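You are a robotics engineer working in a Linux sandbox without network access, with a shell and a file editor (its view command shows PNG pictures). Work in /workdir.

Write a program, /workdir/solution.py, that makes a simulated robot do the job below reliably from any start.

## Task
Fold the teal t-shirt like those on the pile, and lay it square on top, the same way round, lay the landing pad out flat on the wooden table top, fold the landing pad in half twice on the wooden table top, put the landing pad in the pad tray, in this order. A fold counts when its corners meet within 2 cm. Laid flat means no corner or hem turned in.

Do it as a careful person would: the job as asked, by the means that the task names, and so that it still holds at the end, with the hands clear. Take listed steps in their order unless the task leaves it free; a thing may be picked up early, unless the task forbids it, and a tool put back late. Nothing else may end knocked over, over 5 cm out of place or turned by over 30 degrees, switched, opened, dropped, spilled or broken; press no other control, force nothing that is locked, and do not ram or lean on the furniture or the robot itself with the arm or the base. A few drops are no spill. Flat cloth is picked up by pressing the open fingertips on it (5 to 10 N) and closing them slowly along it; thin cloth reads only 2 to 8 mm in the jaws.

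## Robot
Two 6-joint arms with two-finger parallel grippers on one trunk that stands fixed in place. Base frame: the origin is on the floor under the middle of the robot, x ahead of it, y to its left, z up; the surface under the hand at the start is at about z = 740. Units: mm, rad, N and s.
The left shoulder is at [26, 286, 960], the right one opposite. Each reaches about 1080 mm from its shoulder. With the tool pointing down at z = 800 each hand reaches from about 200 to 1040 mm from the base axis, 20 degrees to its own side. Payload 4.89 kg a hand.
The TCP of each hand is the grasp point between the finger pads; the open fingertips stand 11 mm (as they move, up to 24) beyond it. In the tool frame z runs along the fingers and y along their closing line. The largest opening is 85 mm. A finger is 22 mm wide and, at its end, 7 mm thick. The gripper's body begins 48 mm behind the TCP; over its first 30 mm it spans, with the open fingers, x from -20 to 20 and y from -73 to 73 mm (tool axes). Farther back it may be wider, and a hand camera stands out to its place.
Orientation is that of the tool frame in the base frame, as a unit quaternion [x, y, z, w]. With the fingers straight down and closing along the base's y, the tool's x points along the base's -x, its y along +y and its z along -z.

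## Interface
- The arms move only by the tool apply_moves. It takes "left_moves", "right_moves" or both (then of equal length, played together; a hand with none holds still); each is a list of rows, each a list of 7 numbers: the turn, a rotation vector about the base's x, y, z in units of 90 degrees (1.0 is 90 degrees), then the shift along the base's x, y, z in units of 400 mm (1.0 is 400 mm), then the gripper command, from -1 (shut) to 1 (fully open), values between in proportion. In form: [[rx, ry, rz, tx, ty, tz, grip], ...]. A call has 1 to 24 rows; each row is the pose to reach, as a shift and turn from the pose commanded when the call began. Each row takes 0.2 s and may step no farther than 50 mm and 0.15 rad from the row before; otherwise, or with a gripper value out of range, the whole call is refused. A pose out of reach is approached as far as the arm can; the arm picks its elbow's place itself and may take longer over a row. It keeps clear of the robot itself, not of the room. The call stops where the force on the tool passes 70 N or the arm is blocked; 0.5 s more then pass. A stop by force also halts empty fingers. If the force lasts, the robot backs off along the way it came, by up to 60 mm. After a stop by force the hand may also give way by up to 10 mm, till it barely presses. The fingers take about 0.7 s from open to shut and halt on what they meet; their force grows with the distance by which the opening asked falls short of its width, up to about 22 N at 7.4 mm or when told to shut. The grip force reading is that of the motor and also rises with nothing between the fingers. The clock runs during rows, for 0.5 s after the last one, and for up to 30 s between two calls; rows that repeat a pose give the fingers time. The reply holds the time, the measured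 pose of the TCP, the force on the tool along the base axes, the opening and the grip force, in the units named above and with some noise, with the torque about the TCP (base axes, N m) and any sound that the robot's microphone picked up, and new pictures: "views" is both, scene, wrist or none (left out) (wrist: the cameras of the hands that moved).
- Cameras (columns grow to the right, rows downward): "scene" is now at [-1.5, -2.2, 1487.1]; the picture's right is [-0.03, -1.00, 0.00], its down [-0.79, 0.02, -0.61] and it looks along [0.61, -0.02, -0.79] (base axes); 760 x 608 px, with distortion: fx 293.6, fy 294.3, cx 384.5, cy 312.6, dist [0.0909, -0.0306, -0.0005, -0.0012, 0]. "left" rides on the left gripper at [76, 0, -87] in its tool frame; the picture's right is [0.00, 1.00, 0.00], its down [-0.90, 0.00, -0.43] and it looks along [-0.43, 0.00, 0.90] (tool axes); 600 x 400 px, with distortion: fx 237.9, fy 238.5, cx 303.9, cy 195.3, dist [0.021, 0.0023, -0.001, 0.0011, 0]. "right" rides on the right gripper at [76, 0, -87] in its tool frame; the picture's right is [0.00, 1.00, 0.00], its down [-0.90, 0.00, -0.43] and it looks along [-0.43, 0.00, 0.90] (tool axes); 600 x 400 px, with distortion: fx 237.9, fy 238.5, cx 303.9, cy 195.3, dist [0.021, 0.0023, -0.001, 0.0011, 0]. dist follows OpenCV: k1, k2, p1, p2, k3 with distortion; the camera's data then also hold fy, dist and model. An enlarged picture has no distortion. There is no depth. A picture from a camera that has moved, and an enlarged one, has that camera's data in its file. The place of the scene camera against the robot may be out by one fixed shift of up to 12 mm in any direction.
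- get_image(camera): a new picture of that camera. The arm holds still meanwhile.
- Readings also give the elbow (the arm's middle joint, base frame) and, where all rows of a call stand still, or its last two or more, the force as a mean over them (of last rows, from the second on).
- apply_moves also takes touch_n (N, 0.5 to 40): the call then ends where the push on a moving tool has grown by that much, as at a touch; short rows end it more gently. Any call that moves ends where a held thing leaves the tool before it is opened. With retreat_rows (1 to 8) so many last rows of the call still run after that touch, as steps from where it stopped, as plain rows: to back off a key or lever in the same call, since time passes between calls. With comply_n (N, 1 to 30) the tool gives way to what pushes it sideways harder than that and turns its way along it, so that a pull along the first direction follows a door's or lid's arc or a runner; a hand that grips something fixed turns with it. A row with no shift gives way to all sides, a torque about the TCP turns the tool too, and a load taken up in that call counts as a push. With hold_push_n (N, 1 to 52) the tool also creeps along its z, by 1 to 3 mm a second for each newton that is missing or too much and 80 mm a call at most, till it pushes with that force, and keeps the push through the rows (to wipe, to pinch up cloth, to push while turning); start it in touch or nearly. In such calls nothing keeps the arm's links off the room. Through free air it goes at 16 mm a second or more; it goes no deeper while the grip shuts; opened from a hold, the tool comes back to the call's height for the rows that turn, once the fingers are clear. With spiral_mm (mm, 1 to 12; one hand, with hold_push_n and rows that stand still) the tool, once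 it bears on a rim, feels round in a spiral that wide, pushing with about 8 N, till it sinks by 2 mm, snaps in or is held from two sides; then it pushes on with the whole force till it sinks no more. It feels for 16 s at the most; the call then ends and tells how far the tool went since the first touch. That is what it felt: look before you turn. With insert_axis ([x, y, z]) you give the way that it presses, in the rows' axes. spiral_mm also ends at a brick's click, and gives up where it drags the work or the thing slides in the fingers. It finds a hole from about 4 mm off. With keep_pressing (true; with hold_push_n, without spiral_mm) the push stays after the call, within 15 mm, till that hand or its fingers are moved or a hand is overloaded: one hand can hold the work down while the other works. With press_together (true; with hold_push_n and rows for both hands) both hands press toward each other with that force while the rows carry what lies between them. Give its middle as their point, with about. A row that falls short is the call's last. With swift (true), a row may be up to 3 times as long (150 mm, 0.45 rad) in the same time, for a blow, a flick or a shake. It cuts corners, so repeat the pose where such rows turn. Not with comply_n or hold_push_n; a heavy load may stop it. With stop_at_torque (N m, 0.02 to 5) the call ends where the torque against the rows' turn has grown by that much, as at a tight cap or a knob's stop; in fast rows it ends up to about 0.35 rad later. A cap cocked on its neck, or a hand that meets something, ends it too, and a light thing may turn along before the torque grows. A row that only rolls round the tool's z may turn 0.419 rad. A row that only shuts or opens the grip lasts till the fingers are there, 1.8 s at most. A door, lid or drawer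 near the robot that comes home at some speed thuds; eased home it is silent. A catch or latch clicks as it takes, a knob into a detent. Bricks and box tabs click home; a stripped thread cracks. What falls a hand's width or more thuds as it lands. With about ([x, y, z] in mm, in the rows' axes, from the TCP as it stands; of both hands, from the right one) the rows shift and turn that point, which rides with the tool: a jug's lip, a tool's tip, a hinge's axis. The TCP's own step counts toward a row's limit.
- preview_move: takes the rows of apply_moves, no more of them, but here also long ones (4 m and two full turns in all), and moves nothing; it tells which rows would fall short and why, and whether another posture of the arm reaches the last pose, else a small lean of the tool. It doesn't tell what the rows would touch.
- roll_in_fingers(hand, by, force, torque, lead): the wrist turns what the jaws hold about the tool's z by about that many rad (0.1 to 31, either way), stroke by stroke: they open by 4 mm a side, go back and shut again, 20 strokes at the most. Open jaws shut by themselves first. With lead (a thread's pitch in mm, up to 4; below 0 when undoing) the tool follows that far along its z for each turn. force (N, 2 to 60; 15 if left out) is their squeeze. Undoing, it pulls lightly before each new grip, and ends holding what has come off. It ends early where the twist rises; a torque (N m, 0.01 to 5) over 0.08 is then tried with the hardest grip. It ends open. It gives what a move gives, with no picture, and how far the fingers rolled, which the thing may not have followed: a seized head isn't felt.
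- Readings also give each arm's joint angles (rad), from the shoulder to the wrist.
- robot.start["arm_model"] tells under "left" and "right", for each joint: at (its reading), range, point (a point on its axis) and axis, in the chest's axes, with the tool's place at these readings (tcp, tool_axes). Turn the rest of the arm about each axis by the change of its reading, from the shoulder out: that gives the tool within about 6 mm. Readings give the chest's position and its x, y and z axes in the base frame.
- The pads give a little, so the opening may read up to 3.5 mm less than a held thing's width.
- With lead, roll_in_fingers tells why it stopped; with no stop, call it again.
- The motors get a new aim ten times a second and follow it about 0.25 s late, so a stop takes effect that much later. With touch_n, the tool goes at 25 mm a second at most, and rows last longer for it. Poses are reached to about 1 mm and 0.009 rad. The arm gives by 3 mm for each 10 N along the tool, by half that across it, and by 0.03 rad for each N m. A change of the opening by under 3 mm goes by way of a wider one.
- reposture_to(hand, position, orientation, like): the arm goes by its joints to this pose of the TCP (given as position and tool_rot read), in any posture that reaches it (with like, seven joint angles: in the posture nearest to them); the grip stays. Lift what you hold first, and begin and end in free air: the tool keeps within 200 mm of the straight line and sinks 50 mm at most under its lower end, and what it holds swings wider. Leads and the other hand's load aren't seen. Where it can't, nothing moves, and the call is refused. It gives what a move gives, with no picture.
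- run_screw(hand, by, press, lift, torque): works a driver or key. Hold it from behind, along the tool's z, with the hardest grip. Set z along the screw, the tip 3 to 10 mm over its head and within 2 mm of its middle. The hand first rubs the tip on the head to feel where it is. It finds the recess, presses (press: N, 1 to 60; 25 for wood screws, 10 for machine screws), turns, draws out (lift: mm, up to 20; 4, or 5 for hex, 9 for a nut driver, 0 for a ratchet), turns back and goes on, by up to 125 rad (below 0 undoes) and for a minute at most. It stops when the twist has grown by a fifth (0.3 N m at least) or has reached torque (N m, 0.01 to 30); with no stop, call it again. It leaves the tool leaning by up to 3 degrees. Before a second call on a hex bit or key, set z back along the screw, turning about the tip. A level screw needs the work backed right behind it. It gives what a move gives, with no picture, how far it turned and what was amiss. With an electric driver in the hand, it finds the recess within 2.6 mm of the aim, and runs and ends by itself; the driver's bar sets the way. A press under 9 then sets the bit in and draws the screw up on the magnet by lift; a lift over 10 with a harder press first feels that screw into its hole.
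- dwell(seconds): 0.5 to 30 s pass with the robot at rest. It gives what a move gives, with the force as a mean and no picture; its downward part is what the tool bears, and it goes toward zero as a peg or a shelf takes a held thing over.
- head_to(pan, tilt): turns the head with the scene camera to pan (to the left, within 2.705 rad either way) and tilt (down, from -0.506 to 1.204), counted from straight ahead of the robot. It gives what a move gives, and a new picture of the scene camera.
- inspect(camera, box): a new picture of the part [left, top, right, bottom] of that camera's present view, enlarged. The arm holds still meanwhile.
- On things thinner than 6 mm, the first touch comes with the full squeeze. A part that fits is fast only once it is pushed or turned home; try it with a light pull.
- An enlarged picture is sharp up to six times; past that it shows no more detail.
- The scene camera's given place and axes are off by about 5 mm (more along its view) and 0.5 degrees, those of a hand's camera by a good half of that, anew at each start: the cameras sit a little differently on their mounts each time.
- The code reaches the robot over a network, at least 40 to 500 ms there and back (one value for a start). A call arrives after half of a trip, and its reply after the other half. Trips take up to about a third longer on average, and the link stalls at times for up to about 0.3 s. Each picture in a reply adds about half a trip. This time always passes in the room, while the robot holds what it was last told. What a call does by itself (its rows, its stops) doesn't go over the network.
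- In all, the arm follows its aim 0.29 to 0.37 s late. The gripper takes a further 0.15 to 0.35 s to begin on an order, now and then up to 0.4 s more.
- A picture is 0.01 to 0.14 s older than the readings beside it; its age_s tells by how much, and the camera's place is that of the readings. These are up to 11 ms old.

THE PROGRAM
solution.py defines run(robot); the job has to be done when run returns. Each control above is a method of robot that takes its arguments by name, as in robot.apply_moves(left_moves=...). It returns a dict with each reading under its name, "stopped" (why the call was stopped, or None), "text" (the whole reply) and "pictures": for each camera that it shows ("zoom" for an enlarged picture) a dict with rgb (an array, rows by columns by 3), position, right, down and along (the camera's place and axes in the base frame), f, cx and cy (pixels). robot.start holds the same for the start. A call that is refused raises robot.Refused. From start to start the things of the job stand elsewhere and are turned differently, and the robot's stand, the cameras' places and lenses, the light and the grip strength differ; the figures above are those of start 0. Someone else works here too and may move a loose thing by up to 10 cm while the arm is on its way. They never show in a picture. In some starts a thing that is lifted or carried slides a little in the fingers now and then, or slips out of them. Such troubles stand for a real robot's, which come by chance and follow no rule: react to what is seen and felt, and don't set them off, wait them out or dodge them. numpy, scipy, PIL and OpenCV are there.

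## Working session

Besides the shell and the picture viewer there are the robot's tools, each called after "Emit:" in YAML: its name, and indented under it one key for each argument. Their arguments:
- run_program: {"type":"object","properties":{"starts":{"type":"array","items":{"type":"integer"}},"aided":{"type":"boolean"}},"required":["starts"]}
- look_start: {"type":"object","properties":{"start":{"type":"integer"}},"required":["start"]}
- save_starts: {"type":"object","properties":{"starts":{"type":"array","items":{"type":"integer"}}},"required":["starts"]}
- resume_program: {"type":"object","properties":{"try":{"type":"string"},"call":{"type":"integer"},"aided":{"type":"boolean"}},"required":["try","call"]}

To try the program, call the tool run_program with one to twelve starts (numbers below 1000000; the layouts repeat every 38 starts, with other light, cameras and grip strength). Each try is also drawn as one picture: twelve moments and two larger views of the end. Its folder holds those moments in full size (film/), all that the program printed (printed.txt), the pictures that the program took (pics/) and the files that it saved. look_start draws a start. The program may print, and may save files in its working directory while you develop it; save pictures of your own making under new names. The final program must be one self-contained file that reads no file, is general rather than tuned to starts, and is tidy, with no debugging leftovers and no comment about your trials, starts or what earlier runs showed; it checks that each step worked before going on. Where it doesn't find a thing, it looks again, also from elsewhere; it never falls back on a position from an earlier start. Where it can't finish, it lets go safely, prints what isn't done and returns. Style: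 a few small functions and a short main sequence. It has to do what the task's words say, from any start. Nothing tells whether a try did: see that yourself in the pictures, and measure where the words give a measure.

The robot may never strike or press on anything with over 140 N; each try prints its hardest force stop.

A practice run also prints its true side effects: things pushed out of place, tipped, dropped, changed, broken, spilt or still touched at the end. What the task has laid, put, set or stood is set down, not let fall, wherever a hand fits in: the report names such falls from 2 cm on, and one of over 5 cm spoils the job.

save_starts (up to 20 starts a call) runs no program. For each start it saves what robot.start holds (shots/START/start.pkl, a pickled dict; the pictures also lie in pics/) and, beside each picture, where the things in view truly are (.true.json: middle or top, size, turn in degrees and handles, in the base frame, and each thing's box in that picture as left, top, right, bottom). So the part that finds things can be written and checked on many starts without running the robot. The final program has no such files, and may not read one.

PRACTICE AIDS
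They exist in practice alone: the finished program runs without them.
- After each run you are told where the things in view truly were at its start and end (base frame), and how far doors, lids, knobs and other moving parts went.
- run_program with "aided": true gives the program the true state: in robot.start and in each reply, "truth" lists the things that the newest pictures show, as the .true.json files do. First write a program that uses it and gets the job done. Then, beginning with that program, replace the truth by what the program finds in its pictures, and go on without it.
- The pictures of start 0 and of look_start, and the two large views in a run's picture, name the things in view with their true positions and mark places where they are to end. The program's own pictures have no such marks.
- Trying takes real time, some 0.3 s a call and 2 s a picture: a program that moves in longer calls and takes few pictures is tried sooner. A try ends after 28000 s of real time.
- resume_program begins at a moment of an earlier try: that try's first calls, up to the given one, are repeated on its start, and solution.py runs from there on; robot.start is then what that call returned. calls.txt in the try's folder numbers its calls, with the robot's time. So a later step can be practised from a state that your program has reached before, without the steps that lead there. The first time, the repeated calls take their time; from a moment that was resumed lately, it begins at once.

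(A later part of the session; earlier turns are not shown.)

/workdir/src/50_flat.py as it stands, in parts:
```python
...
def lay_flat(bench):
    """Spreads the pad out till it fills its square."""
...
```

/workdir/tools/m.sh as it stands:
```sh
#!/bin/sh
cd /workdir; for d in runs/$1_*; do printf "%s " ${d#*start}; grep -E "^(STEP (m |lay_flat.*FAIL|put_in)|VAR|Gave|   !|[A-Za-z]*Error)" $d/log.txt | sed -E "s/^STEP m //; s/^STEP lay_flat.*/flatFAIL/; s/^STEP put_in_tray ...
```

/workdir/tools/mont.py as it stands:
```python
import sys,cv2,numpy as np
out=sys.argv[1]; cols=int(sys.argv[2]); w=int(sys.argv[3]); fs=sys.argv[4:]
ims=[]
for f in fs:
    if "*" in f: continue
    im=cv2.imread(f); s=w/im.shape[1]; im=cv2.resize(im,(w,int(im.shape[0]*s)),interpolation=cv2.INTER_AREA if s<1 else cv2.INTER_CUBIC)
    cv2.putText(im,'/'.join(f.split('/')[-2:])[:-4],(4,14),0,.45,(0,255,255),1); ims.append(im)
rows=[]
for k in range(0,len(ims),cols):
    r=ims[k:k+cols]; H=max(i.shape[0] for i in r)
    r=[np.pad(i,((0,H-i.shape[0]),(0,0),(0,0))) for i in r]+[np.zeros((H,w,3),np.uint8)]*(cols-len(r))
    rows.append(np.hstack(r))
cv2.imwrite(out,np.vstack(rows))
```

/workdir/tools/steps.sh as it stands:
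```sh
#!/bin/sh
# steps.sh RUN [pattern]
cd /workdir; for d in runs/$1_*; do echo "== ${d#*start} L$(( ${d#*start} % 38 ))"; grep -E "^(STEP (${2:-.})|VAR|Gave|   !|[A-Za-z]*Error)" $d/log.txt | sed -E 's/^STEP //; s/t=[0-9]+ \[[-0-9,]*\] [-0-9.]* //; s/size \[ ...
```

View /workdir/my/m2.png

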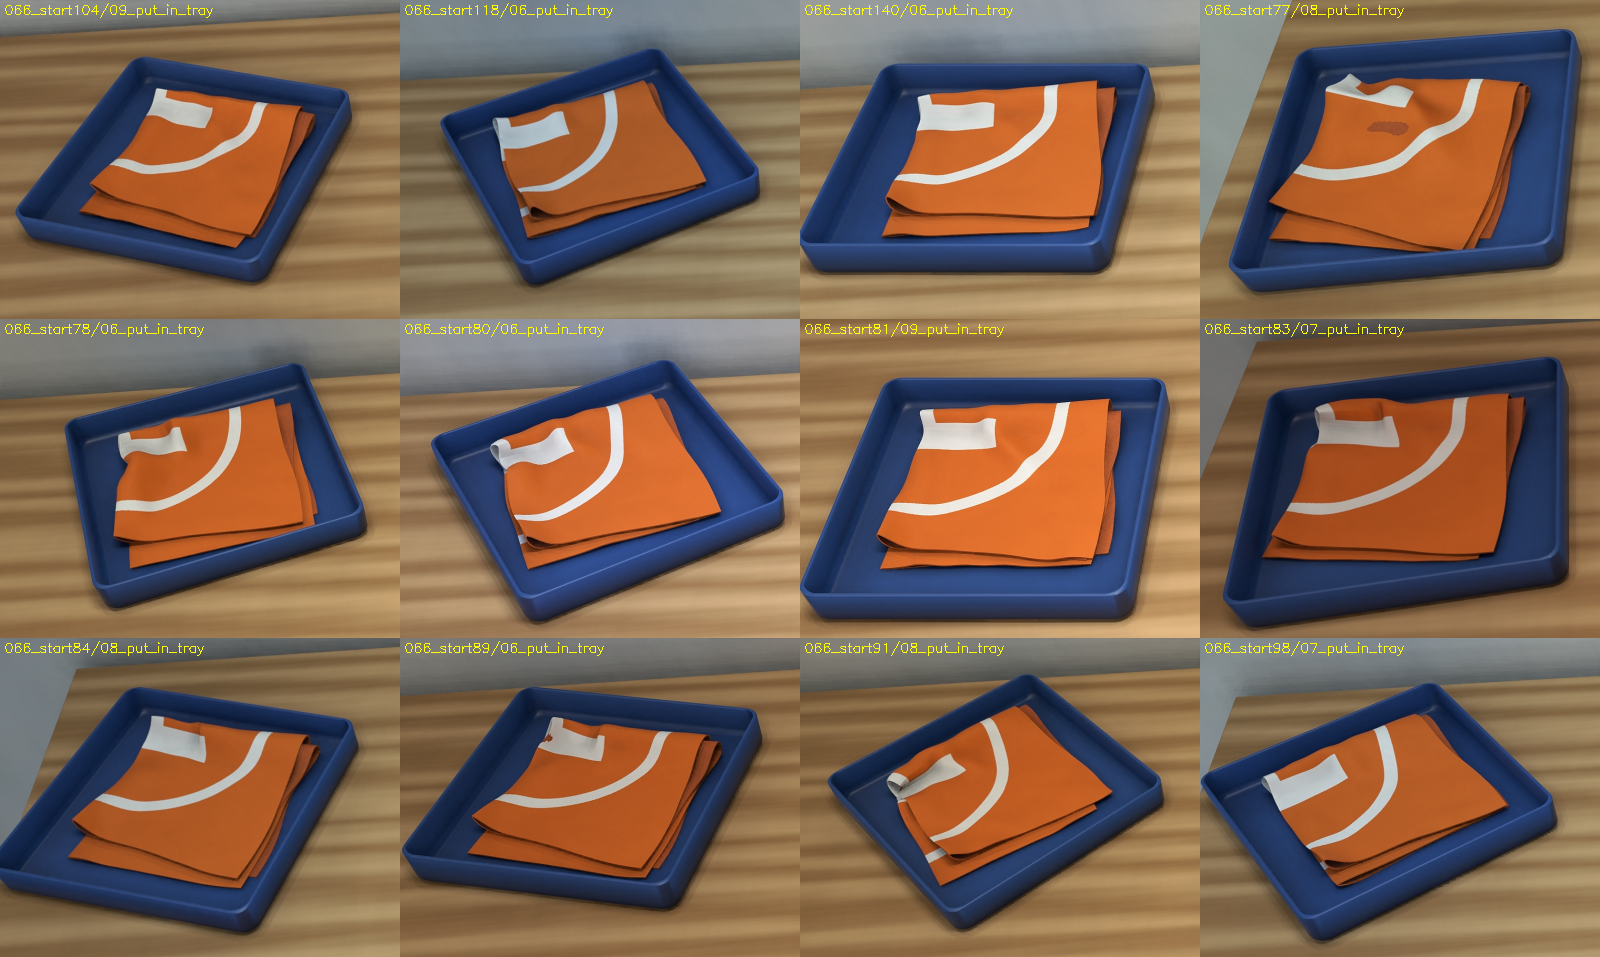

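```bash
cd /workdir; tools/steps.sh 066 'hang_out|lay_flat|fold_once' | cut -c1-130
```

```text
== 104 L28
VAR 6
hang_out size [377,377] sides [366,365,365,373] diag [527,512] turn 0.2 top 11 open 0.98
hang_out size [368,378] sides [374,372,365,355] diag [521,515] turn -0.3 top 32 open 0.94
hang_out size [385,378] sides [375,380,371,376] diag [535,528] turn -0.0 top 8 open 1.00
lay_flat size [384,379] sides [375,380,372,376] diag [536,528] turn -0.0 top 8 open 1.00
fold_once size [380,190] pairs [20,3] [13,-8] max 20 top 25 open 0.53
== 118 L4
VAR 0
hang_out size [383,380] sides [367,379,379,378] diag [538,525] turn -0.2 top 13 open 1.00
lay_flat size [385,381] sides [374,379,378,379] diag [539,529] turn -0.1 top 8 open 1.00
fold_once size [380,190] pairs [16,2] [11,0] max 17 top 26 open 0.53
== 140 L26
VAR 6
hang_out size [384,382] sides [378,383,375,376] diag [539,531] turn 0.0 top 4 open 1.00
lay_flat size [385,381] sides [378,382,376,378] diag [540,530] turn 0.0 top 4 open 1.00
fold_once size [380,190] pairs [18,3] [12,-3] max 18 top 25 open 0.53
== 77 L1
VAR 0
hang_out size [375,381] sides [367,377,345,352] diag [500,518] turn 0.3 top 17 open 1.00
   ! call 68 stopped in row 7 (right hand): the force on the tool passed its limit at 70 N
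hang_out size [386,379] sides [377,380,372,371] diag [538,523] turn -0.0 top 5 open 1.00
lay_flat size [384,380] sides [376,380,373,372] diag [537,524] turn -0.0 top 5 open 1.00
fold_once size [380,190] pairs [25,5] [12,-7] max 26 top 24 open 0.54
== 78 L2
VAR 6
hang_out size [385,383] sides [376,381,377,378] diag [540,529] turn -0.0 top 4 open 1.00
lay_flat size [384,383] sides [377,381,378,379] diag [541,530] turn -0.0 top 4 open 1.00
fold_once size [380,190] pairs [16,4] [13,-3] max 17 top 25 open 0.54
== 80 L4
VAR 6
hang_out size [383,380] sides [367,377,379,378] diag [537,525] turn 0.1 top 12 open 1.00
lay_flat size [383,381] sides [375,378,378,378] diag [537,530] turn 0.1 top 6 open 1.00
fold_once size [380,190] pairs [15,1] [12,3] max 15 top 27 open 0.53
== 81 L5
VAR 6
hang_out size [376,375] sides [370,364,368,372] diag [525,517] turn 0.1 top 11 open 0.99
hang_out size [362,374] sides [338,368,365,344] diag [481,518] turn -0.3 top 31 open 0.93
hang_out size [380,377] sides [339,369,369,373] diag [505,521] turn 0.0 top 16 open 1.00
lay_flat size [379,377] sides [339,371,372,373] diag [504,524] turn 0.0 top 17 open 1.00
fold_once size [380,190] pairs [12,2] [8,-5] max 13 top 25 open 0.53
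== 83 L7
VAR 0
hang_out sides [347,379,378,379] diag [541,508] turn -0.1 top 19 open 0.99 FAIL the pad's corners were not free
hang_out size [383,383] sides [376,372,372,378] diag [539,520] turn 0.3 top 11 open 1.00
lay_flat size [385,382] sides [375,382,373,381] diag [540,528] turn 0.3 top 7 open 1.00
fold_once size [380,190] pairs [18,1] [11,2] max 18 top 26 open 0.54
== 84 L8
VAR 6
hang_out sides [366,377,377,379] diag [542,518] turn 0.1 top 12 open 1.00 FAIL the pad's corners were not free
hang_out sides [371,380,378,378] diag [542,522] turn 0.1 top 9 open 1.00 FAIL the pad's corners were not free
hang_out size [386,383] sides [377,380,377,380] diag [541,530] turn -0.0 top 4 open 1.00
lay_flat size [388,383] sides [378,381,379,379] diag [542,531] turn -0.0 top 4 open 1.00
fold_once size [380,190] pairs [18,3] [13,-2] max 18 top 27 open 0.53
== 89 L13
VAR 0
hang_out size [385,382] sides [377,382,377,378] diag [539,532] turn -0.0 top 4 open 1.00
lay_flat size [385,382] sides [378,383,378,379] diag [540,533] turn -0.0 top 4 open 1.00
fold_once size [380,190] pairs [15,2] [11,-2] max 15 top 27 open 0.54
== 91 L15
VAR 0
hang_out size [375,379] sides [366,364,350,356] diag [504,511] turn 0.3 top 15 open 0.99
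   ! call 68 stopped in row 7 (right hand): the force on the tool passed its limit at 70 N
hang_out size [383,377] sides [373,330,341,372] diag [531,466] turn -0.2 top 25 open 1.00
lay_flat size [386,377] sides [376,362,355,370] diag [535,499] turn -0.1 top 9 open 1.00
fold_once size [380,190] pairs [22,2] [24,15] max 29 top 22 open 0.53
== 98 L22
VAR 0
hang_out sides [376,381,377,380] diag [541,529] turn -0.3 top 7 open 1.00 FAIL the pad's corners were not free
hang_out size [387,382] sides [375,378,378,379] diag [540,528] turn -0.0 top 4 open 1.00
lay_flat size [387,382] sides [377,379,378,379] diag [541,529] turn -0.0 top 4 open 1.00
fold_once size [380,190] pairs [19,3] [15,-1] max 19 top 25 open 0.54
```

```bash
cd /workdir; sed -n '1,200p' dev/v59.py | head -75; tools/m.sh 059 | cut -c1-260; tools/m.sh 060 | cut -c1-230
```

```text
STARTS = [76, 78, 79, 80, 116, 117, 118, 140, 89, 92, 98, 114]
VAR = STARTS.index(K); BUDGET = 220
F = dict(hand="right", d=-1, hang=(-0.6, 0.6))
P = [V(out=-10, rad=-15, then="an182"), V(out=-20, rad=-15, then="an182"), V(out=-30, rad=-15, high=45),
     V(ends=(-0.6, 0), out=-10, rad=-15, high=45, then="an183", T=[(135, 25, 12, 14)]), V(ends=(-0.6, 0.3), out=-15, high=40, then="an185", T=[(145, 60, 16, 14)]),
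     V(high=45, T=[(135, 95, 12, 14)]), V(high=45, T=[(140, 140, 16, 12, 12)]), V(high=45, T=[(135, 60, 12, 14)]),
     V(hang=(-0.3, 0.3), out=-15, high=45, T=[(120, 60, 9, 14)]), V(hang=(0, 0.6), out=-15, high=45, lean=0),
     V(ends=(0.1, -0.6), us=(-10, -4), out=16, end=184, then="ou26", **F), V(ends=(-0.3, -0.3), out=10, end=183, high=45, then="ou20", **F)][VAR]
114 {ends:(-0.3,-0.3),out:10,end:183,high:45,then:ou20,hand:right,d:-1,hang:(-0.6,0.6)};pairs [-9,-14] [-2,-8] #48;roll (-9,-13 -2,-5 -5,-4) 16;ou20 (-9,-13 -8,-5 -13,-3) 16;
116 {ends:(-0.6,0.3),out:-15,high:40,then:an185,T:[(145,60,16,14)]};pairs [-9,-4] [-18,-5] #48;roll (-13,0 25,-14 -4,-11) 40;an185 (-13,0 14,-4 -18,3) 32;down (-13,0 14,-4 -17,3) 31;+ (-13,0 14,-4 -8,-2) 27;+ (-13,0 14,-4 -4,-3) 27;off (-13,0 14,-4 -4,-3) 27;T
117 {high:45,T:[(135,95,12,14)]};pairs [-12,0] [-17,-6] #49;roll (-13,2 -12,-2 -30,-3) 30;down (-13,2 -12,-1 -31,-2) 31;+ (-13,2 -12,-1 -26,-3) 26;+ (-13,2 -12,-1 -15,-8) 17;off (-13,2 -12,-1 -14,-9) 17;TRAY (-11,8 -12,5 -11,-20) max 28 FAIL a pinch missed the
118 {high:45,T:[(140,140,16,12,12)]};pairs [-9,1] [-15,-4] #49;roll (-9,3 -2,0 -25,1) 25;down (-9,3 -1,0 -24,0) 24;+ (-9,3 -1,0 -23,1) 23;+ (-10,2 -1,0 -19,1) 19;off (-9,3 -1,0 -19,1) 19;TRAY (-6,4 -4,2 -12,-6) max 14 ok;
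140 {high:45,T:[(135,60,12,14)]};pairs [-13,3] [-23,-9] #49;roll (-15,4 -13,0 -32,1) 32;down (-15,4 -13,0 -32,1) 32;+ (-15,4 -12,-1 -25,-1) 25;+ (-15,4 -13,0 -15,-7) 17;off (-15,4 -13,0 -15,-8) 17;TRAY (-18,7 -18,4 -5,-15) max 26 ok;
76 {out:-10,rad:-15,then:an182};pairs [-9,3] [-19,-5] #49;roll (-11,4 -2,0 -28,-1) 28;an182 (-11,4 -7,4 -33,6) 34;TRAY (-13,6 -1,10 -10,2) max 15 ok;
78 {out:-20,rad:-15,then:an182};pairs [-10,0] [-17,-4] #50;roll (-14,4 11,-1 -13,0) 26;an182 (-14,4 8,3 -18,5) 25;TRAY (-17,4 7,3 -15,4) max 25 ok;
79 {out:-30,rad:-15,high:45};pairs [-10,1] [-18,-5] #49;roll (-11,1 68,3 3,-1) 79;TRAY (-14,3 58,4 22,-6) max 72 ok;
80 {ends:(-0.6,0),out:-10,rad:-15,high:45,then:an183,T:[(135,25,12,14)]};pairs [-7,-2] [-16,-4] #49;roll (-9,1 14,-6 -7,-4) 24;an183 (-9,1 5,1 -19,6) 25;down (-9,1 5,1 -19,6) 25;+ (-9,1 5,1 -14,4) 20;+ (-9,1 5,1 -6,-1) 15;off (-9,1 5,1 -7,-2) 15;TRAY (-14,3 5,
89 {hang:(-0.3,0.3),out:-15,high:45,T:[(120,60,9,14)]};pairs [-2,0] [-17,1] #49;roll (-6,4 7,-2 -15,-4) 22;down (-5,4 7,-2 -15,-2) 21;+ (-5,3 7,-2 -11,-4) 18;+ (-4,3 7,-2 -11,-4) 17;off (-6,4 7,-2 -11,-4) 18;TRAY (-9,7 7,1 6,0) max 18 ok;
92 {hang:(0,0.6),out:-15,high:45,lean:0};   ! call 27 stopped in row 7 (left hand):the force on the tool passed its limit at 70 N (the readings are from after the stop); the commanded pose is;pairs [-5,-10] [-13,-4] #57;roll (-7,-8 13,-10 -7,-15) 21;TRAY (2,-1
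98 {ends:(0.1,-0.6),us:(-10,-4),out:16,end:184,then:ou26,hand:right,d:-1,hang:(-0.6,0.6)};pairs [-8,-9] [-7,-8] #56;roll (-9,-8 -43,35 -32,6) 55;ou26 (-9,-8 -48,36 -39,9) 60;
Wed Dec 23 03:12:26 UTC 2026
114 (36,56,55,0,low);pairs [-8,-1] [-14,-3] #48;roll (-13,3 -3,-3 -23,-4) 23;tread (-13,3 -2,-1 -17,0) 17;turn-0.8 o4.6 (-14,1 -3,-2 -18,-2) 18;o4.2 (-13,-1 -2,-1 -17,-4) 18;TRAY (-2,6 8,2 -2,3) 12 z10;(50,150,14,0,12) (-2,6 8,2 -
116 (42,62,30,0);pairs [-12,0] [-15,-4] #47;roll (-13,2 7,-5 -15,-5) 22;tread (-13,2 7,-5 -13,-3) 21;turn-0.7 o3.6 (-14,1 6,-4 -11,-2) 21;o3.2 (-14,-3 8,-1 -2,-3) 22 z7;TRAY (-15,5 11,-2 9,1) 27 z11;(135,80,16,0,12) (-15,5 11,-2 9
117 (42,62,55,0);pairs [-11,0] [-15,-2] #48;roll (-13,0 6,-6 -19,-3) 25;tread (-13,1 7,-4 -10,-1) 21;turn0.6 o3.3 (-13,0 7,-2 -10,-1) 21;o3.3 (-5,12 2,-6 -5,5) 19;TRAY (-14,6 4,0 1,-5) 19 z10;(50,150,14,0,12) (-14,6 4,0 1,-3) 19 z
118 (42,62,0,0.3);pairs [-6,-7] [-14,-4] #48;roll (-10,-2 18,-11 -7,-7) 30;tread (-10,-2 19,-11 -3,-6) 30;turn-0.6 o6.7 (-10,-3 19,-10 7,-11) 30;o3.4 (-10,-3 21,-6 14,-8) 31;TRAY (-9,-1 25,-11 22,-19) 36 z10;(135,80,16,-12,0) (-9,
140 (42,62,30,0.3);pairs [-6,-4] [-14,-2] #48;roll (-11,2 15,-8 -18,-5) 33;tread (-11,1 15,-7 -10,-4) 28;turn0.5 o7.0 (-12,0 15,-6 -4,-6) 28;o3.3 (-7,9 9,-13 -3,-14) 28 z7;TRAY (-11,5 19,-8 18,-22) 40 z10;(135,80,16,0,12) (-11,5 1
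76 (34,54,0,0);flatFAIL;   ! call 45 stopped in row 1 (right hand):the force on the tool passed its limit at 70 N (the readings are from after the stop); the commanded pose i;pairs [-4,-5] [-14,3] #75;roll (-10,2 5,-11 -22,-11) 27
78 (42,62,0,0);pairs [-8,2] [-14,-3] #50;roll (-10,4 -8,2 -30,2) 30;tread (-9,4 -7,2 -22,3) 23;turn-0.7 o3.7 (-11,5 -9,3 -24,1) 24;o3.7 (-14,0 -10,0 -21,-5) 23;TRAY (-13,7 -2,1 -4,-8) 19 z11;(135,80,16,0,12) (-13,7 -2,1 -4,-8) 19 
79 (50,70,0,0);pairs [-4,-2] [-15,-4] #48;roll (-9,3 -3,-3 -23,-2) 23;tread (-9,3 -1,0 -17,3) 17;turn0.6 o3.7 (-11,2 -2,0 -9,-1) 11;o3.7 (-9,6 3,-3 -5,-2) 15;TRAY (5,0 23,-3 19,-7) 24 z10;(50,150,14,0,12) (5,1 22,-2 13,-2) 22 z10;
80 (34,54,30,0);pairs [-10,1] [-16,-4] #49;roll (-12,4 -3,-1 -26,2) 26;tread (-12,4 -3,1 -19,5) 20;turn-0.6 o3.3 (-13,1 -3,1 -15,2) 16;o3.3 (-13,1 0,4 -11,5) 13;TRAY (-15,6 5,5 2,0) 20 z10;(135,80,16,-12,0) (-15,6 5,5 2,0) 20 z10;
89 (45,60,15,0,sym);pairs [-8,-2] [-13,-4] #50;roll (-11,2 3,-3 -26,0) 29;tread (-11,1 5,-2 -15,1) 20;turn0.3 o7.6 (-11,1 4,-1 -4,0) 16 z7;o4.3 (-10,6 6,-3 1,-2) 18 z7;TRAY (-14,5 11,-1 12,-9) 29 z10;(50,150,14,0,12) (-14,5 11,-1 
92 (42,62,15,0,low);   ! call 27 stopped in row 7 (left hand):the force on the tool passed its limit at 70 N (the readings are from after the stop); the commanded pose is;pairs [-9,-3] [-13,1] #58;roll (-13,1 3,-9 -23,-7) 25;tread
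98 (50,70,30,0,low);pairs [-10,-3] [-16,-3] #57;roll (-14,0 2,-7 -24,-5) 25;tread (-14,0 2,-7 -14,-3) 18;turn-0.4 o12.1 (-15,-1 2,-6 -15,-7) 18;o11.1 (-14,-1 2,-4 -3,-6) 17;TRAY (-5,7 4,0 7,3) 21 z24;(135,80,16,0,12) (-5,7 4,0 7,3
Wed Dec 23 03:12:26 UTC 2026
```

```bash
cd /workdir; cat > tools/tow2.py <<'E'
import re,glob,sys,numpy as np
for d in sorted(sum([glob.glob(f'/workdir/runs/{r}_*') for r in sys.argv[1:]],[])):
    L=open(d+'/log.txt').read()
    if 'STEP put_in_tray' not in L or 'STEP fold_once' not in L: continue
    a=L.index('BEGIN put_in_tray'); e=L.index('STEP put_in_tray'); seg=L[a:e]
    tray=float(re.search(r'STEP put_in_tray t=\d+ \S+ (\S+)',L).group(1))
    laid=float(re.findall(r'STEP fold_once t=\d+ \S+ (\S+)',L[:a])[-1])
    T=eval(re.findall(r'TRUE land (\S+)',L[:a])[-1]); c=np.array(T[0]); z0=T[2]-740; out=[]; n=None
    R=lambda ang: np.array([[np.cos(ang),np.sin(ang)],[-np.sin(ang),np.cos(ang)]])
    rel=lambda c,ang:(c[[1,3,0],:2]-c[2,:2])@R(ang).T
    lines=seg.split('\n'); S=[]
    for i,l in enumerate(lines):
        m=re.search(r'#\d+ t=\d+ w=\d+ l (\S+) F(\S+) o(\S+)',l)
        if 'TRUE land' in l: c=np.array(eval(l.split()[2])[0])
        if not m: continue
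        if 'hold' in l: n=0; c0=c
        for x in lines[i+1:i+3]:
            if '#' in x: break
            if 'TRUE land' in x: c=np.array(eval(x.split()[2])[0])
        if n is None: continue
        n+=1
        if n>=2 and 1<float(m.group(3))<25: S.append((np.array(eval(m.group(1))[:2]),c))
    hd=lambda h,c: np.arctan2(*(h-c[2,:2])[::-1])
    b=hd(*S[0])-laid
    legs=['u%d dir%.1f lag%.2f'%(((h-S[-1][0])@R(tray).T)[0],np.arctan2(*(h-S[i][0])[::-1])-tray,hd(h,cc)-b-tray) for i,(h,cc) in enumerate(S[1:])]
    f=lambda r:' '.join('%d,%d'%tuple(np.round(x)) for x in r)
    print(d[14:17],'%4s'%d[23:],'tray%.1f'%tray,'z%d'%z0,'|',' ; '.join(legs[-2:]),'| before',f(rel(c0,laid)),'| change c1 c3 c0',f(rel(c,hd(S[-1][0],c)-b)-rel(c0,laid)))
E
python3 tools/tow2.py 062 063 064 066
```

```text
062  105 tray-0.2 z44 | u-225 dir1.5 lag0.31 ; u0 dir0.3 lag-0.18 | before 17,-7 22,-12 4,-9 | change c1 c3 c0 -4,1 10,6 26,-2
062  117 tray0.0 z38 | u-293 dir0.9 lag0.19 ; u0 dir0.3 lag-0.10 | before 13,-4 6,-6 -10,-7 | change c1 c3 c0 -16,2 -2,9 -1,12
062   87 tray1.2 z35 | u-291 dir-0.8 lag-0.57 ; u0 dir0.3 lag-0.18 | before 13,-2 7,-2 -3,-4 | change c1 c3 c0 2,-1 3,1 15,-4
062   89 tray-0.3 z25 | u-289 dir1.4 lag0.43 ; u0 dir0.3 lag-0.06 | before 11,-2 -4,3 -2,-17 | change c1 c3 c0 -6,-3 -1,9 1,10
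063  114 tray0.2 z38 | u-292 dir0.7 lag0.18 ; u0 dir0.3 lag-0.23 | before 9,-1 1,-6 -31,-8 | change c1 c3 c0 -1,-2 -1,1 34,-24
063  116 tray0.3 z35 | u-295 dir0.7 lag0.26 ; u0 dir0.3 lag-0.06 | before 9,-1 1,-3 -2,-10 | change c1 c3 c0 -7,-4 -2,6 3,4
063  117 tray0.0 z26 | u-294 dir0.9 lag0.17 ; u0 dir0.3 lag-0.24 | before 14,-1 -1,-7 -9,-14 | change c1 c3 c0 -1,0 0,0 12,-7
063  118 tray0.5 z30 | u-293 dir-0.3 lag-0.29 ; u0 dir0.3 lag-0.24 | before 11,-3 2,-4 -16,-14 | change c1 c3 c0 3,-1 -5,1 3,-1
063  140 tray-0.1 z46 | u-284 dir1.0 lag0.27 ; u0 dir0.3 lag-0.18 | before 15,0 -1,-9 -11,-14 | change c1 c3 c0 -4,-2 3,10 7,9
063   76 tray0.2 z28 | u-290 dir0.7 lag0.17 ; u0 dir0.3 lag-0.06 | before 11,-1 1,-8 -1,-17 | change c1 c3 c0 -4,-1 -1,9 1,8
063   78 tray0.3 z38 | u-292 dir0.6 lag0.17 ; u0 dir0.3 lag-0.10 | before 12,-1 -3,-1 -11,-8 | change c1 c3 c0 -6,-1 -1,5 4,4
063   79 tray0.0 z35 | u-291 dir0.9 lag0.25 ; u0 dir0.3 lag-0.12 | before 13,-4 2,-6 5,-22 | change c1 c3 c0 3,0 -1,5 4,3
063   80 tray0.5 z31 | u-291 dir-0.3 lag-0.29 ; u0 dir0.3 lag-0.27 | before 18,-6 3,-14 -13,-16 | change c1 c3 c0 -5,2 -2,4 14,6
063   89 tray-0.3 z31 | u-291 dir1.4 lag0.42 ; u0 dir0.3 lag-0.13 | before 11,-3 -6,1 -1,-17 | change c1 c3 c0 7,0 1,4 5,3
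063   92 tray0.2 z29 | u-294 dir0.8 lag0.16 ; u0 dir0.3 lag-0.24 | before 14,-1 3,-10 9,-27 | change c1 c3 c0 -9,-2 -4,5 3,3
063   98 tray0.6 z25 | u-292 dir0.1 lag-0.07 ; u0 dir0.3 lag-0.20 | before 14,-4 0,-6 -3,-18 | change c1 c3 c0 -6,-4 -2,12 2,10
064  114 tray0.2 z34 | u-293 dir0.7 lag0.25 ; u0 dir0.3 lag-0.04 | before 12,-4 -3,10 1,-8 | change c1 c3 c0 0,0 1,2 3,2
064  116 tray0.3 z34 | u-294 dir0.7 lag0.15 ; u0 dir0.3 lag-0.20 | before 13,-2 15,0 6,-6 | change c1 c3 c0 -2,-2 6,3 17,-2
064  117 tray0.0 z28 | u-293 dir0.9 lag0.33 ; u0 dir0.3 lag-0.05 | before 10,-4 -4,7 -4,-7 | change c1 c3 c0 -8,0 1,3 3,3
064  118 tray0.5 z32 | u-293 dir-0.3 lag-0.29 ; u0 dir0.3 lag-0.10 | before 12,-3 7,6 -4,0 | change c1 c3 c0 -2,-2 -1,0 7,-3
064  140 tray-0.1 z34 | u-284 dir1.0 lag0.38 ; u0 dir0.3 lag0.01 | before 14,-4 -4,6 -3,-11 | change c1 c3 c0 3,-1 -2,3 -3,4
064   78 tray0.3 z36 | u-293 dir0.8 lag0.11 ; u0 dir0.3 lag-0.30 | before 12,-4 0,8 0,-6 | change c1 c3 c0 -3,-3 3,0 8,-3
064   79 tray0.0 z33 | u-295 dir0.9 lag0.28 ; u0 dir0.3 lag-0.03 | before 13,-4 0,1 -7,-6 | change c1 c3 c0 3,2 1,3 1,0
064   80 tray0.5 z49 | u-294 dir-0.3 lag-0.20 ; u0 dir0.3 lag-0.19 | before 17,0 4,6 -8,10 | change c1 c3 c0 0,-1 10,6 20,-1
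064   83 tray0.1 z38 | u-292 dir1.2 lag0.42 ; u0 dir0.3 lag-0.09 | before 16,-2 16,-2 1,-6 | change c1 c3 c0 -5,-2 2,0 7,1
064   84 tray-0.3 z37 | u-193 dir1.5 lag0.39 ; u0 dir0.3 lag-0.04 | before 12,-1 0,9 -1,0 | change c1 c3 c0 0,-4 -2,4 -1,3Traceback (most recent call last):
  File "/workdir/tools/tow2.py", line 24, in <module>
    b=hd(*S[0])-laid
          ~^^^
IndexError: list index out of range
```

```bash
cd /workdir; sed -i 's/    hd=lambda/    if len(S)<2: continue\n    hd=lambda/' tools/tow2.py; python3 tools/tow2.py 066; python3 tools/tow2.py 064 | tail -2; ls runs/066_start89/film; python3 tools/mont.py my/m1.png 3 520 $(for s in 89 84 140 80 98 77; do ls runs/066_start$s/film/* | sed -n 11p; done)
```

```text
066  104 tray-0.3 z37 | u-195 dir1.5 lag0.31 ; u0 dir0.3 lag-0.06 | before 17,-13 25,-15 7,-18 | change c1 c3 c0 2,1 0,10 9,9
066  118 tray0.5 z29 | u-256 dir0.0 lag-0.14 ; u0 dir0.3 lag-0.18 | before 13,-3 3,-5 2,-20 | change c1 c3 c0 -12,-4 -3,7 -2,9
066  140 tray-0.1 z35 | u-243 dir1.1 lag0.34 ; u0 dir0.3 lag-0.03 | before 14,-4 9,-2 -6,-7 | change c1 c3 c0 3,-1 3,5 16,3
066   77 tray0.0 z37 | u-192 dir1.4 lag0.12 ; u0 dir0.3 lag-0.36 | before 20,-8 12,-16 -7,-21 | change c1 c3 c0 -4,-1 -4,26 1,28
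066   78 tray0.3 z39 | u-253 dir0.8 lag0.13 ; u0 dir0.3 lag-0.18 | before 14,-3 4,11 -11,12 | change c1 c3 c0 3,-1 3,4 12,1
066   80 tray0.5 z36 | u-254 dir0.0 lag-0.24 ; u0 dir0.3 lag-0.19 | before 15,0 5,2 -4,-5 | change c1 c3 c0 -8,-4 -1,1 2,1
066   81 tray-0.1 z36 | u-195 dir1.3 lag0.21 ; u0 dir0.3 lag-0.05 | before 16,-9 4,-2 3,-6 | change c1 c3 c0 -3,-3 -2,6 0,5
066   83 tray0.1 z37 | u-258 dir1.2 lag0.17 ; u0 dir0.3 lag-0.23 | before 17,-4 18,-9 1,-14 | change c1 c3 c0 0,-2 0,0 2,0
066   84 tray-0.3 z39 | u-195 dir1.6 lag0.44 ; u0 dir0.3 lag-0.06 | before 17,-3 8,5 -3,-3 | change c1 c3 c0 -1,-3 2,8 9,10
066   89 tray-0.3 z37 | u-196 dir1.3 lag0.31 ; u0 dir0.3 lag-0.11 | before 12,-3 6,3 -8,-1 | change c1 c3 c0 4,-2 8,7 13,7
066   91 tray0.7 z38 | u-260 dir0.2 lag-0.24 ; u0 dir0.3 lag-0.19 | before 31,9 25,-21 7,-25 | change c1 c3 c0 -8,-3 -2,2 -1,0
066   98 tray0.6 z35 | u-254 dir0.3 lag0.04 ; u0 dir0.3 lag-0.04 | before 17,-2 6,1 -4,-7 | change c1 c3 c0 -18,-1 -5,7 -2,8
064   84 tray-0.3 z37 | u-193 dir1.5 lag0.39 ; u0 dir0.3 lag-0.04 | before 12,-1 0,9 -1,0 | change c1 c3 c0 0,-4 -2,4 -1,3
064   89 tray-0.3 z26 | u-291 dir1.4 lag0.56 ; u0 dir0.3 lag-0.03 | before 14,-4 -1,3 1,-12 | change c1 c3 c0 5,1 -2,3 -5,5
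00_0s.png
01_11s.png
02_36s.png
03_53s.png
04_66s.png
05_79s.png
06_99s.png
07_115s.png
08_132s.png
09_154s.png
10_182s.png
11_204s.png
```

View /workdir/my/m3.png

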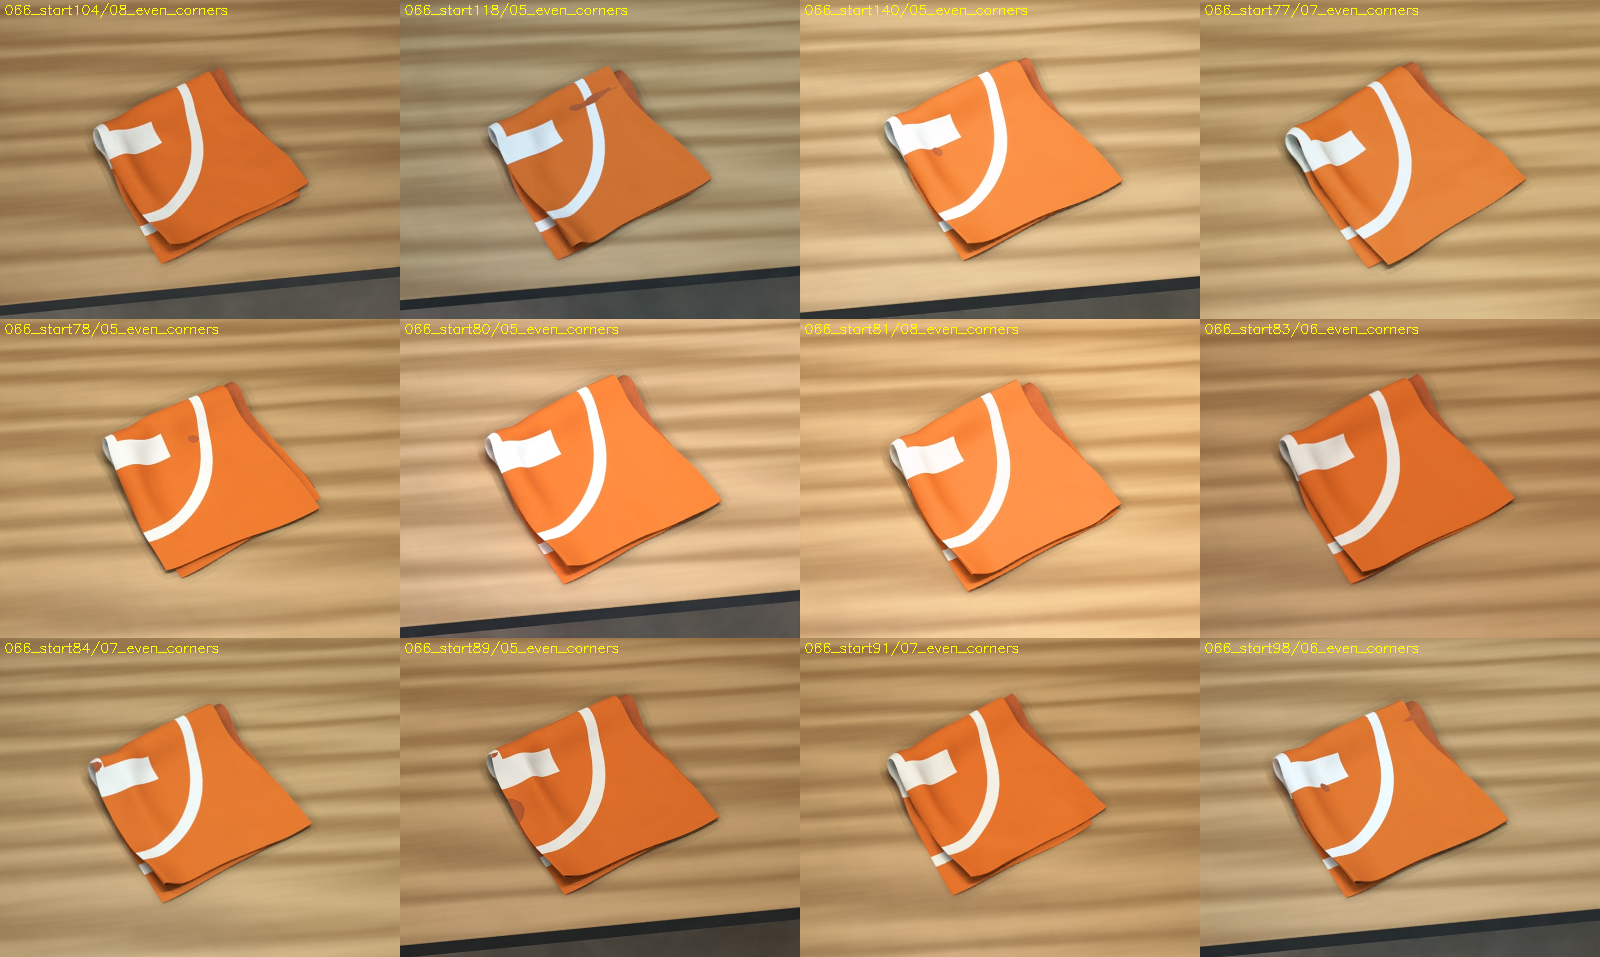

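```bash
cd /workdir; python3 - <<'E'
import re,glob,numpy as np
CR=(1,5,11,14,15,23,27,28,29,32)
rows={0:[],1:[]}
for d in sorted(glob.glob('runs/0[456]*_*')):
    try: L=open(d+'/log.txt').read()
    except: continue
    k=int(d.split('start')[1]); cr=int(k%38 in CR)
    for m in re.finditer(r'STEP lay_flat.*sides (\S+) diag (\S+) turn (\S+) top (\d+)',L):
        p=re.search(r'pairs (\S+) (\S+)',L[m.end():])
        rows[cr].append((d[5:8],k,eval(m[1])+eval(m[2]),m[3],int(m[4]),p and p[1]+p[2]))
for r in rows[1]: print(*r)
a=np.array([r[2] for r in rows[0] if r[4]<=5]); print(len(a),a.mean(0).round(1),a.std(0).round(1))
for r in rows[0]:
    if r[0]>='062': print(r[0],r[1],r[4],r[5],end=' | ')
E
```

```text
047 77 [228, 379, 377, 326, 482, 429] -0.1 37 None
047 77 [323, 370, 375, 342, 531, 462] -0.3 18 None
047 77 [356, 380, 373, 348, 533, 497] -0.1 10 None
047 77 [360, 377, 376, 314, 534, 471] -0.2 19 None
047 81 [249, 319, 350, 337, 418, 462] 0.3 29 [-6,12][-3,4]
047 81 [334, 370, 371, 327, 526, 461] -0.2 24 [-6,12][-3,4]
047 81 [363, 380, 365, 368, 530, 514] -0.0 19 [-6,12][-3,4]
047 81 [370, 376, 374, 375, 534, 523] -0.0 8 [-6,12][-3,4]
047 99 [344, 361, 373, 341, 529, 472] -0.1 13 None
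047 99 [336, 299, 375, 255, 480, 418] -0.2 26 None
047 99 [376, 274, 374, 299, 469, 474] 0.1 19 None
047 99 [374, 289, 376, 304, 482, 475] 0.1 19 None
048 103 [321, 379, 377, 345, 500, 504] 0.0 26 [12,8][3,4]
048 103 [366, 336, 301, 371, 463, 505] 0.3 35 [12,8][3,4]
048 103 [377, 376, 351, 319, 481, 522] 0.1 23 [12,8][3,4]
048 103 [376, 375, 374, 367, 527, 528] -0.0 9 [12,8][3,4]
048 77 [375, 371, 371, 376, 528, 528] -0.0 6 [-4,5][-8,5]
048 81 [370, 372, 368, 374, 532, 517] 0.2 10 [-16,7][-5,9]
048 87 [371, 374, 346, 350, 494, 524] 0.3 16 [-1,10][-7,4]
048 90 [365, 367, 374, 377, 533, 515] 0.3 8 [-4,14][-6,12]
048 91 [371, 373, 371, 377, 532, 523] 0.3 10 [1,13][-6,12]
048 99 [372, 376, 367, 379, 537, 520] 0.3 8 [1,11][-6,11]
048 99 [377, 378, 366, 380, 536, 526] -0.3 7 [1,11][-6,11]
053 77 [371, 359, 368, 378, 539, 504] 0.3 11 [21,6][13,1]
053 90 [368, 375, 370, 375, 533, 519] 0.2 7 [16,3][10,-5]
055 727 [367, 370, 346, 348, 497, 514] 0.1 16 [13,9][8,-6]
055 727 [375, 376, 367, 374, 528, 527] -0.3 7 [13,9][8,-6]
055 737 [297, 371, 373, 374, 516, 483] -0.1 32 [20,9][10,-1]
055 737 [375, 372, 368, 374, 533, 519] -0.2 8 [20,9][10,-1]
056 723 [240, 343, 371, 275, 408, 449] 0.0 31 None
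056 723 [303, 325, 374, 298, 462, 455] -0.1 29 None
056 723 [352, 311, 373, 364, 483, 506] 0.2 21 None
056 727 [352, 367, 374, 334, 517, 491] 0.1 32 [15,6][9,3]
056 727 [374, 378, 373, 374, 535, 525] -0.0 6 [15,6][9,3]
062 105 [368, 371, 369, 377, 531, 519] 0.3 11 [20,4][13,-2]
062 77 [367, 375, 374, 378, 534, 522] 0.3 11 [15,2][8,2]
062 81 [368, 370, 336, 357, 493, 517] 0.1 18 [17,2][11,-5]
062 81 [377, 378, 370, 379, 539, 525] -0.3 7 [17,2][11,-5]
062 87 [339, 381, 375, 377, 528, 513] 0.0 29 [15,12][12,0]
062 87 [378, 377, 376, 379, 539, 529] -0.0 9 [15,12][12,0]
062 90 [365, 374, 373, 378, 535, 518] 0.3 9 [20,4][13,1]
062 99 [367, 376, 359, 361, 516, 519] 0.3 16 [21,3][9,-3]
066 104 [375, 380, 372, 376, 536, 528] -0.0 8 [20,3][13,-8]
066 77 [376, 380, 373, 372, 537, 524] -0.0 5 [25,5][12,-7]
066 81 [339, 371, 372, 373, 504, 524] 0.0 17 [12,2][8,-5]
066 91 [376, 362, 355, 370, 535, 499] -0.1 9 [22,2][24,15]
94 [376.5 380.3 377.2 378.9 539.9 530. ] [1.5 1.4 1.  1.4 1.5 1.5]
062 107 6 [18,3][13,-2] | 062 114 3 [19,6][9,0] | 062 117 4 [19,7][10,-2] | 062 76 4 [20,2][12,-1] | 062 89 4 [17,1][9,-1] | 062 92 6 [19,9][13,1] | 063 114 4 [14,1][6,4] | 063 116 4 [17,4][9,0] | 063 117 4 [13,3][10,3] | 063 118 4 [16,4][9,-3] | 063 140 4 [14,3][7,5] | 063 76 15 [20,-1][6,3] | 063 76 14 [20,-1][6,3] | 063 78 4 [12,2][8,1] | 063 79 4 [19,3][11,-3] | 063 80 4 [15,4][7,4] | 063 89 8 [17,2][8,0] | 063 92 5 [12,2][8,4] | 063 98 5 [16,8][10,-2] | 064 114 4 [15,4][9,-1] | 064 116 4 [17,4][10,1] | 064 117 3 [16,4][8,-2] | 064 118 4 [16,4][10,-2] | 064 140 4 [19,5][10,-1] | 064 78 5 [18,5][10,-2] | 064 79 3 [18,4][10,-2] | 064 80 25 [13,9][11,5] | 064 80 6 [13,9][11,5] | 064 83 5 [19,3][13,0] | 064 84 5 [16,4][10,0] | 064 85 16 [13,3][11,-2] | 064 85 7 [13,3][11,-2] | 064 89 4 [17,7][10,-1]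 | 066 118 8 [16,2][11,0] | 066 140 4 [18,3][12,-3] | 066 78 4 [16,4][13,-3] | 066 80 6 [15,1][12,3] | 066 83 7 [18,1][11,2] | 066 84 4 [18,3][13,-2] | 066 89 4 [15,2][11,-2] | 066 98 4 [19,3][15,-1] | 
```

```bash
cd /workdir; sed -n 1,14p dev/v51.py; for r in 050 053 057; do for d in runs/${r}_*; do echo ${d#runs/} $(grep -hE '^VAR|pairs|STEP (m |fold_again|roll)' $d/log.txt | head -4 | sed -E 's/STEP //; s/t=[0-9]+ .*size \S+//; s/top.*//' | tr '\n' ' ' | cut -c1-170); done; done; sed -n 1,8p dev/v57.py
```

```text
IN, WIDE, TLEAN, TPUSH, TV, SNAP = 36, 52, 0.0, 7.5, 0, True
def rel(bench, f, tag):
    c = true_corners(bench); l = f.local(c[:, :2]); print("STEP", tag, "rel c1: c2,c3,c0", I(l[[2, 3, 0]] - l[1]), I(c[[1, 2, 3, 0], 2] - 740), "max %.0f" % spread(c), "o", bench.arms.opening("left"), "#", bench.arms.robot.calls)

def slide_up(bench, pack):
    tray = Frame.fitted(bench.find("tray", TRAY_RIM - 10), heading(bench.seen["tray"].mean(0) - pack.at(-200)))
    pack = Frame.fitted(bench.find("pad", 10), pack.angle); rel(bench, pack, "before")
    bench.wipe("pad", *({"left": pose(f.at(20), 8, f.angle - QUARTER, opening=85)} for f in (pack, Frame(tray.at(-290), tray.angle))), 3)
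    pack = Frame.fitted(bench.find("pad", 10), tray.angle); rel(bench, pack, "slid"); bench.arms.robot.keep("slid")
    return pack

def put_in_tray(bench, pack):
    outline = bench.find("pad", 10)
050_start80
053_start102 VAR drift 2 (0, 6) fold_once pairs [20,3] [4,0] max 20 fold_again up [[-9,3],[-6,-2],[-25,-5]] max 26
053_start76 VAR drift 0 (0, 0) fold_once pairs [15,4] [8,-2] max 16 fold_again up [[-11,4],[-8,-3],[-28,-4]] max 29
053_start77 VAR drift 0 (0, 6) fold_once pairs [21,6] [13,1] max 22 fold_again up [[-17,1],[4,-6],[-24,-5]] max 27
053_start78 VAR drift 1 (0, 6) fold_once pairs [14,4] [4,0] max 14 fold_again up [[-10,4],[5,-2],[-13,-2]] max 17
053_start79 VAR drift 2 (0, 0) fold_once pairs [13,6] [7,4] max 14 fold_again up [[-12,-1],[-3,-4],[-21,-3]] max 22
053_start83 VAR drift 1 (0, 0) fold_once pairs [15,2] [8,10] max 15 fold_again up [[-10,-9],[8,-13],[-18,-12]] max 26
053_start84 VAR drift 2 (0, 6) fold_once pairs [16,3] [9,12] max 16 fold_again up [[-11,-10],[10,-18],[-7,-19]] max 23
053_start85 VAR drift 0 (0, 0) fold_once pairs [18,4] [11,-2] max 19 fold_again up [[-14,4],[-10,1],[-29,-2]] max 29
053_start86 VAR drift 1 (0, 6) fold_once pairs [11,3] [13,12] max 18 fold_again up [[-16,-3],[18,-12],[-6,-11]] max 36
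053_start88 VAR drift 2 (0, 0)
053_start90 VAR drift 0 (0, 6) fold_once pairs [16,3] [10,-5] max 17 fold_again up [[-17,10],[12,3],[-17,4]] max 31
053_start98 VAR drift 1 (0, 0) fold_once pairs [16,3] [6,2] max 16 fold_again up [[-12,4],[-7,-1],[-24,-4]] max 24
057_start102 VAR (42, 17, -2, 1, 0, 0, 0, -0.6, -0.6) fold_once pairs [18,4] [4,2] max 19 fold_again up [[-7,-1],[18,-10],[-15,-12]] max 33
057_start114 VAR (62, 8, 2, -2, 50, 0, 0, -0.6, -0.6) fold_once pairs [17,4] [-24,42] max 48 fold_again up [[24,-41],[60,-31],[18,-35]] max 68
057_start116 VAR (17, 17, 1, -4, 0, 0, 0, -0.6, -0.6) fold_once pairs [24,5] [12,-5] max 24 fold_again up [[-15,6],[-10,1],[-34,2]] max 34
057_start117 VAR (17, 17, 6, 1, 0, 0, 0, -0.6, -0.6) fold_once pairs [7,-9] [4,-1] max 12 fold_again up [[-7,3],[-9,-1],[-32,-1]] max 32
057_start118 VAR (17, 17, -5, 1, 110, 0, 0, -0.6, -0.6) fold_once pairs [24,39] [5,2] max 46 fold_again up [[-13,4],[-1,-6],[-18,-3]] max 22
057_start140 VAR (42, 42, -2, 1, 0, 0, 0, -0.6, -0.6) fold_once pairs [15,1] [11,-1] max 16 fold_again up [[-13,2],[17,0],[-12,0]] max 30
057_start76 VAR (17, 17, -5, 1, 0, -0.6, 0.6, -0.6, 0.1) fold_once pairs [7,-3] [2,8] max 9 fold_again up [[-4,-6],[-8,-11],[-25,-12]] max 28
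057_start78 VAR (17, 17, -5, 1, 0, 0, 0, -0.6, 0.3) fold_once pairs [15,5] [4,2] max 16 fold_again up [[-13,5],[12,-17],[-10,-16]] max 33
057_start79 VAR (17, 17, -5, 1, 50, -0.6, 0.6, -0.6, -0.6) fold_once pairs [8,9] [0,12] max 12 fold_again up [[-1,-12],[15,-25],[-3,-18]] max 29
057_start80 VAR (17, 17, -5, 1, 50, -0.6, 0.6, -0.8, 0.3) fold_once pairs [8,3] [-2,16] max 16 fold_again up [[2,-15],[10,-26],[-6,-24]] max 28
057_start89 VAR (62, 17, 0, 1, 0, 0, 0, -0.6, -0.6) fold_once pairs [19,-1] [5,-2] max 19 fold_again up [[-5,3],[74,11],[-14,-6]] max 90
057_start92 VAR (42, 8, 0, -2, 50, 0, 0, -0.6, -0.6) fold_once pairs [10,3] [5,7] max 10 fold_again up [[-5,-7],[21,-26],[-5,-24]] max 33

STARTS = [76, 78, 79, 80, 102, 89, 92, 114, 116, 117, 118, 140]
VAR = STARTS.index(K); BUDGET = 300
#        inset l, r; u l, r; drift; lean hang l, r; lean end l, r
P = [(17, 17, -5, 1, 0, -0.6, 0.6, -0.6, 0.1), (17, 17, -5, 1, 0, 0, 0, -0.6, 0.3), (17, 17, -5, 1, 50, -0.6, 0.6, -0.6, -0.6), (17, 17, -5, 1, 50, -0.6, 0.6, -0.8, 0.3),
     (42, 17, -2, 1, 0, 0, 0, -0.6, -0.6), (62, 17, 0, 1, 0, 0, 0, -0.6, -0.6), (42, 8, 0, -2, 50, 0, 0, -0.6, -0.6), (62, 8, 2, -2, 50, 0, 0, -0.6, -0.6),
     (17, 17, 1, -4, 0, 0, 0, -0.6, -0.6), (17, 17, 6, 1, 0, 0, 0, -0.6, -0.6), (17, 17, -5, 1, 110, 0, 0, -0.6, -0.6), (42, 42, -2, 1, 0, 0, 0, -0.6, -0.6)][VAR]
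DOUBLED = np.add(DOUBLED, np.outer((1, 1, 0.5, 0), (0, 0, 0, -P[4])))
```

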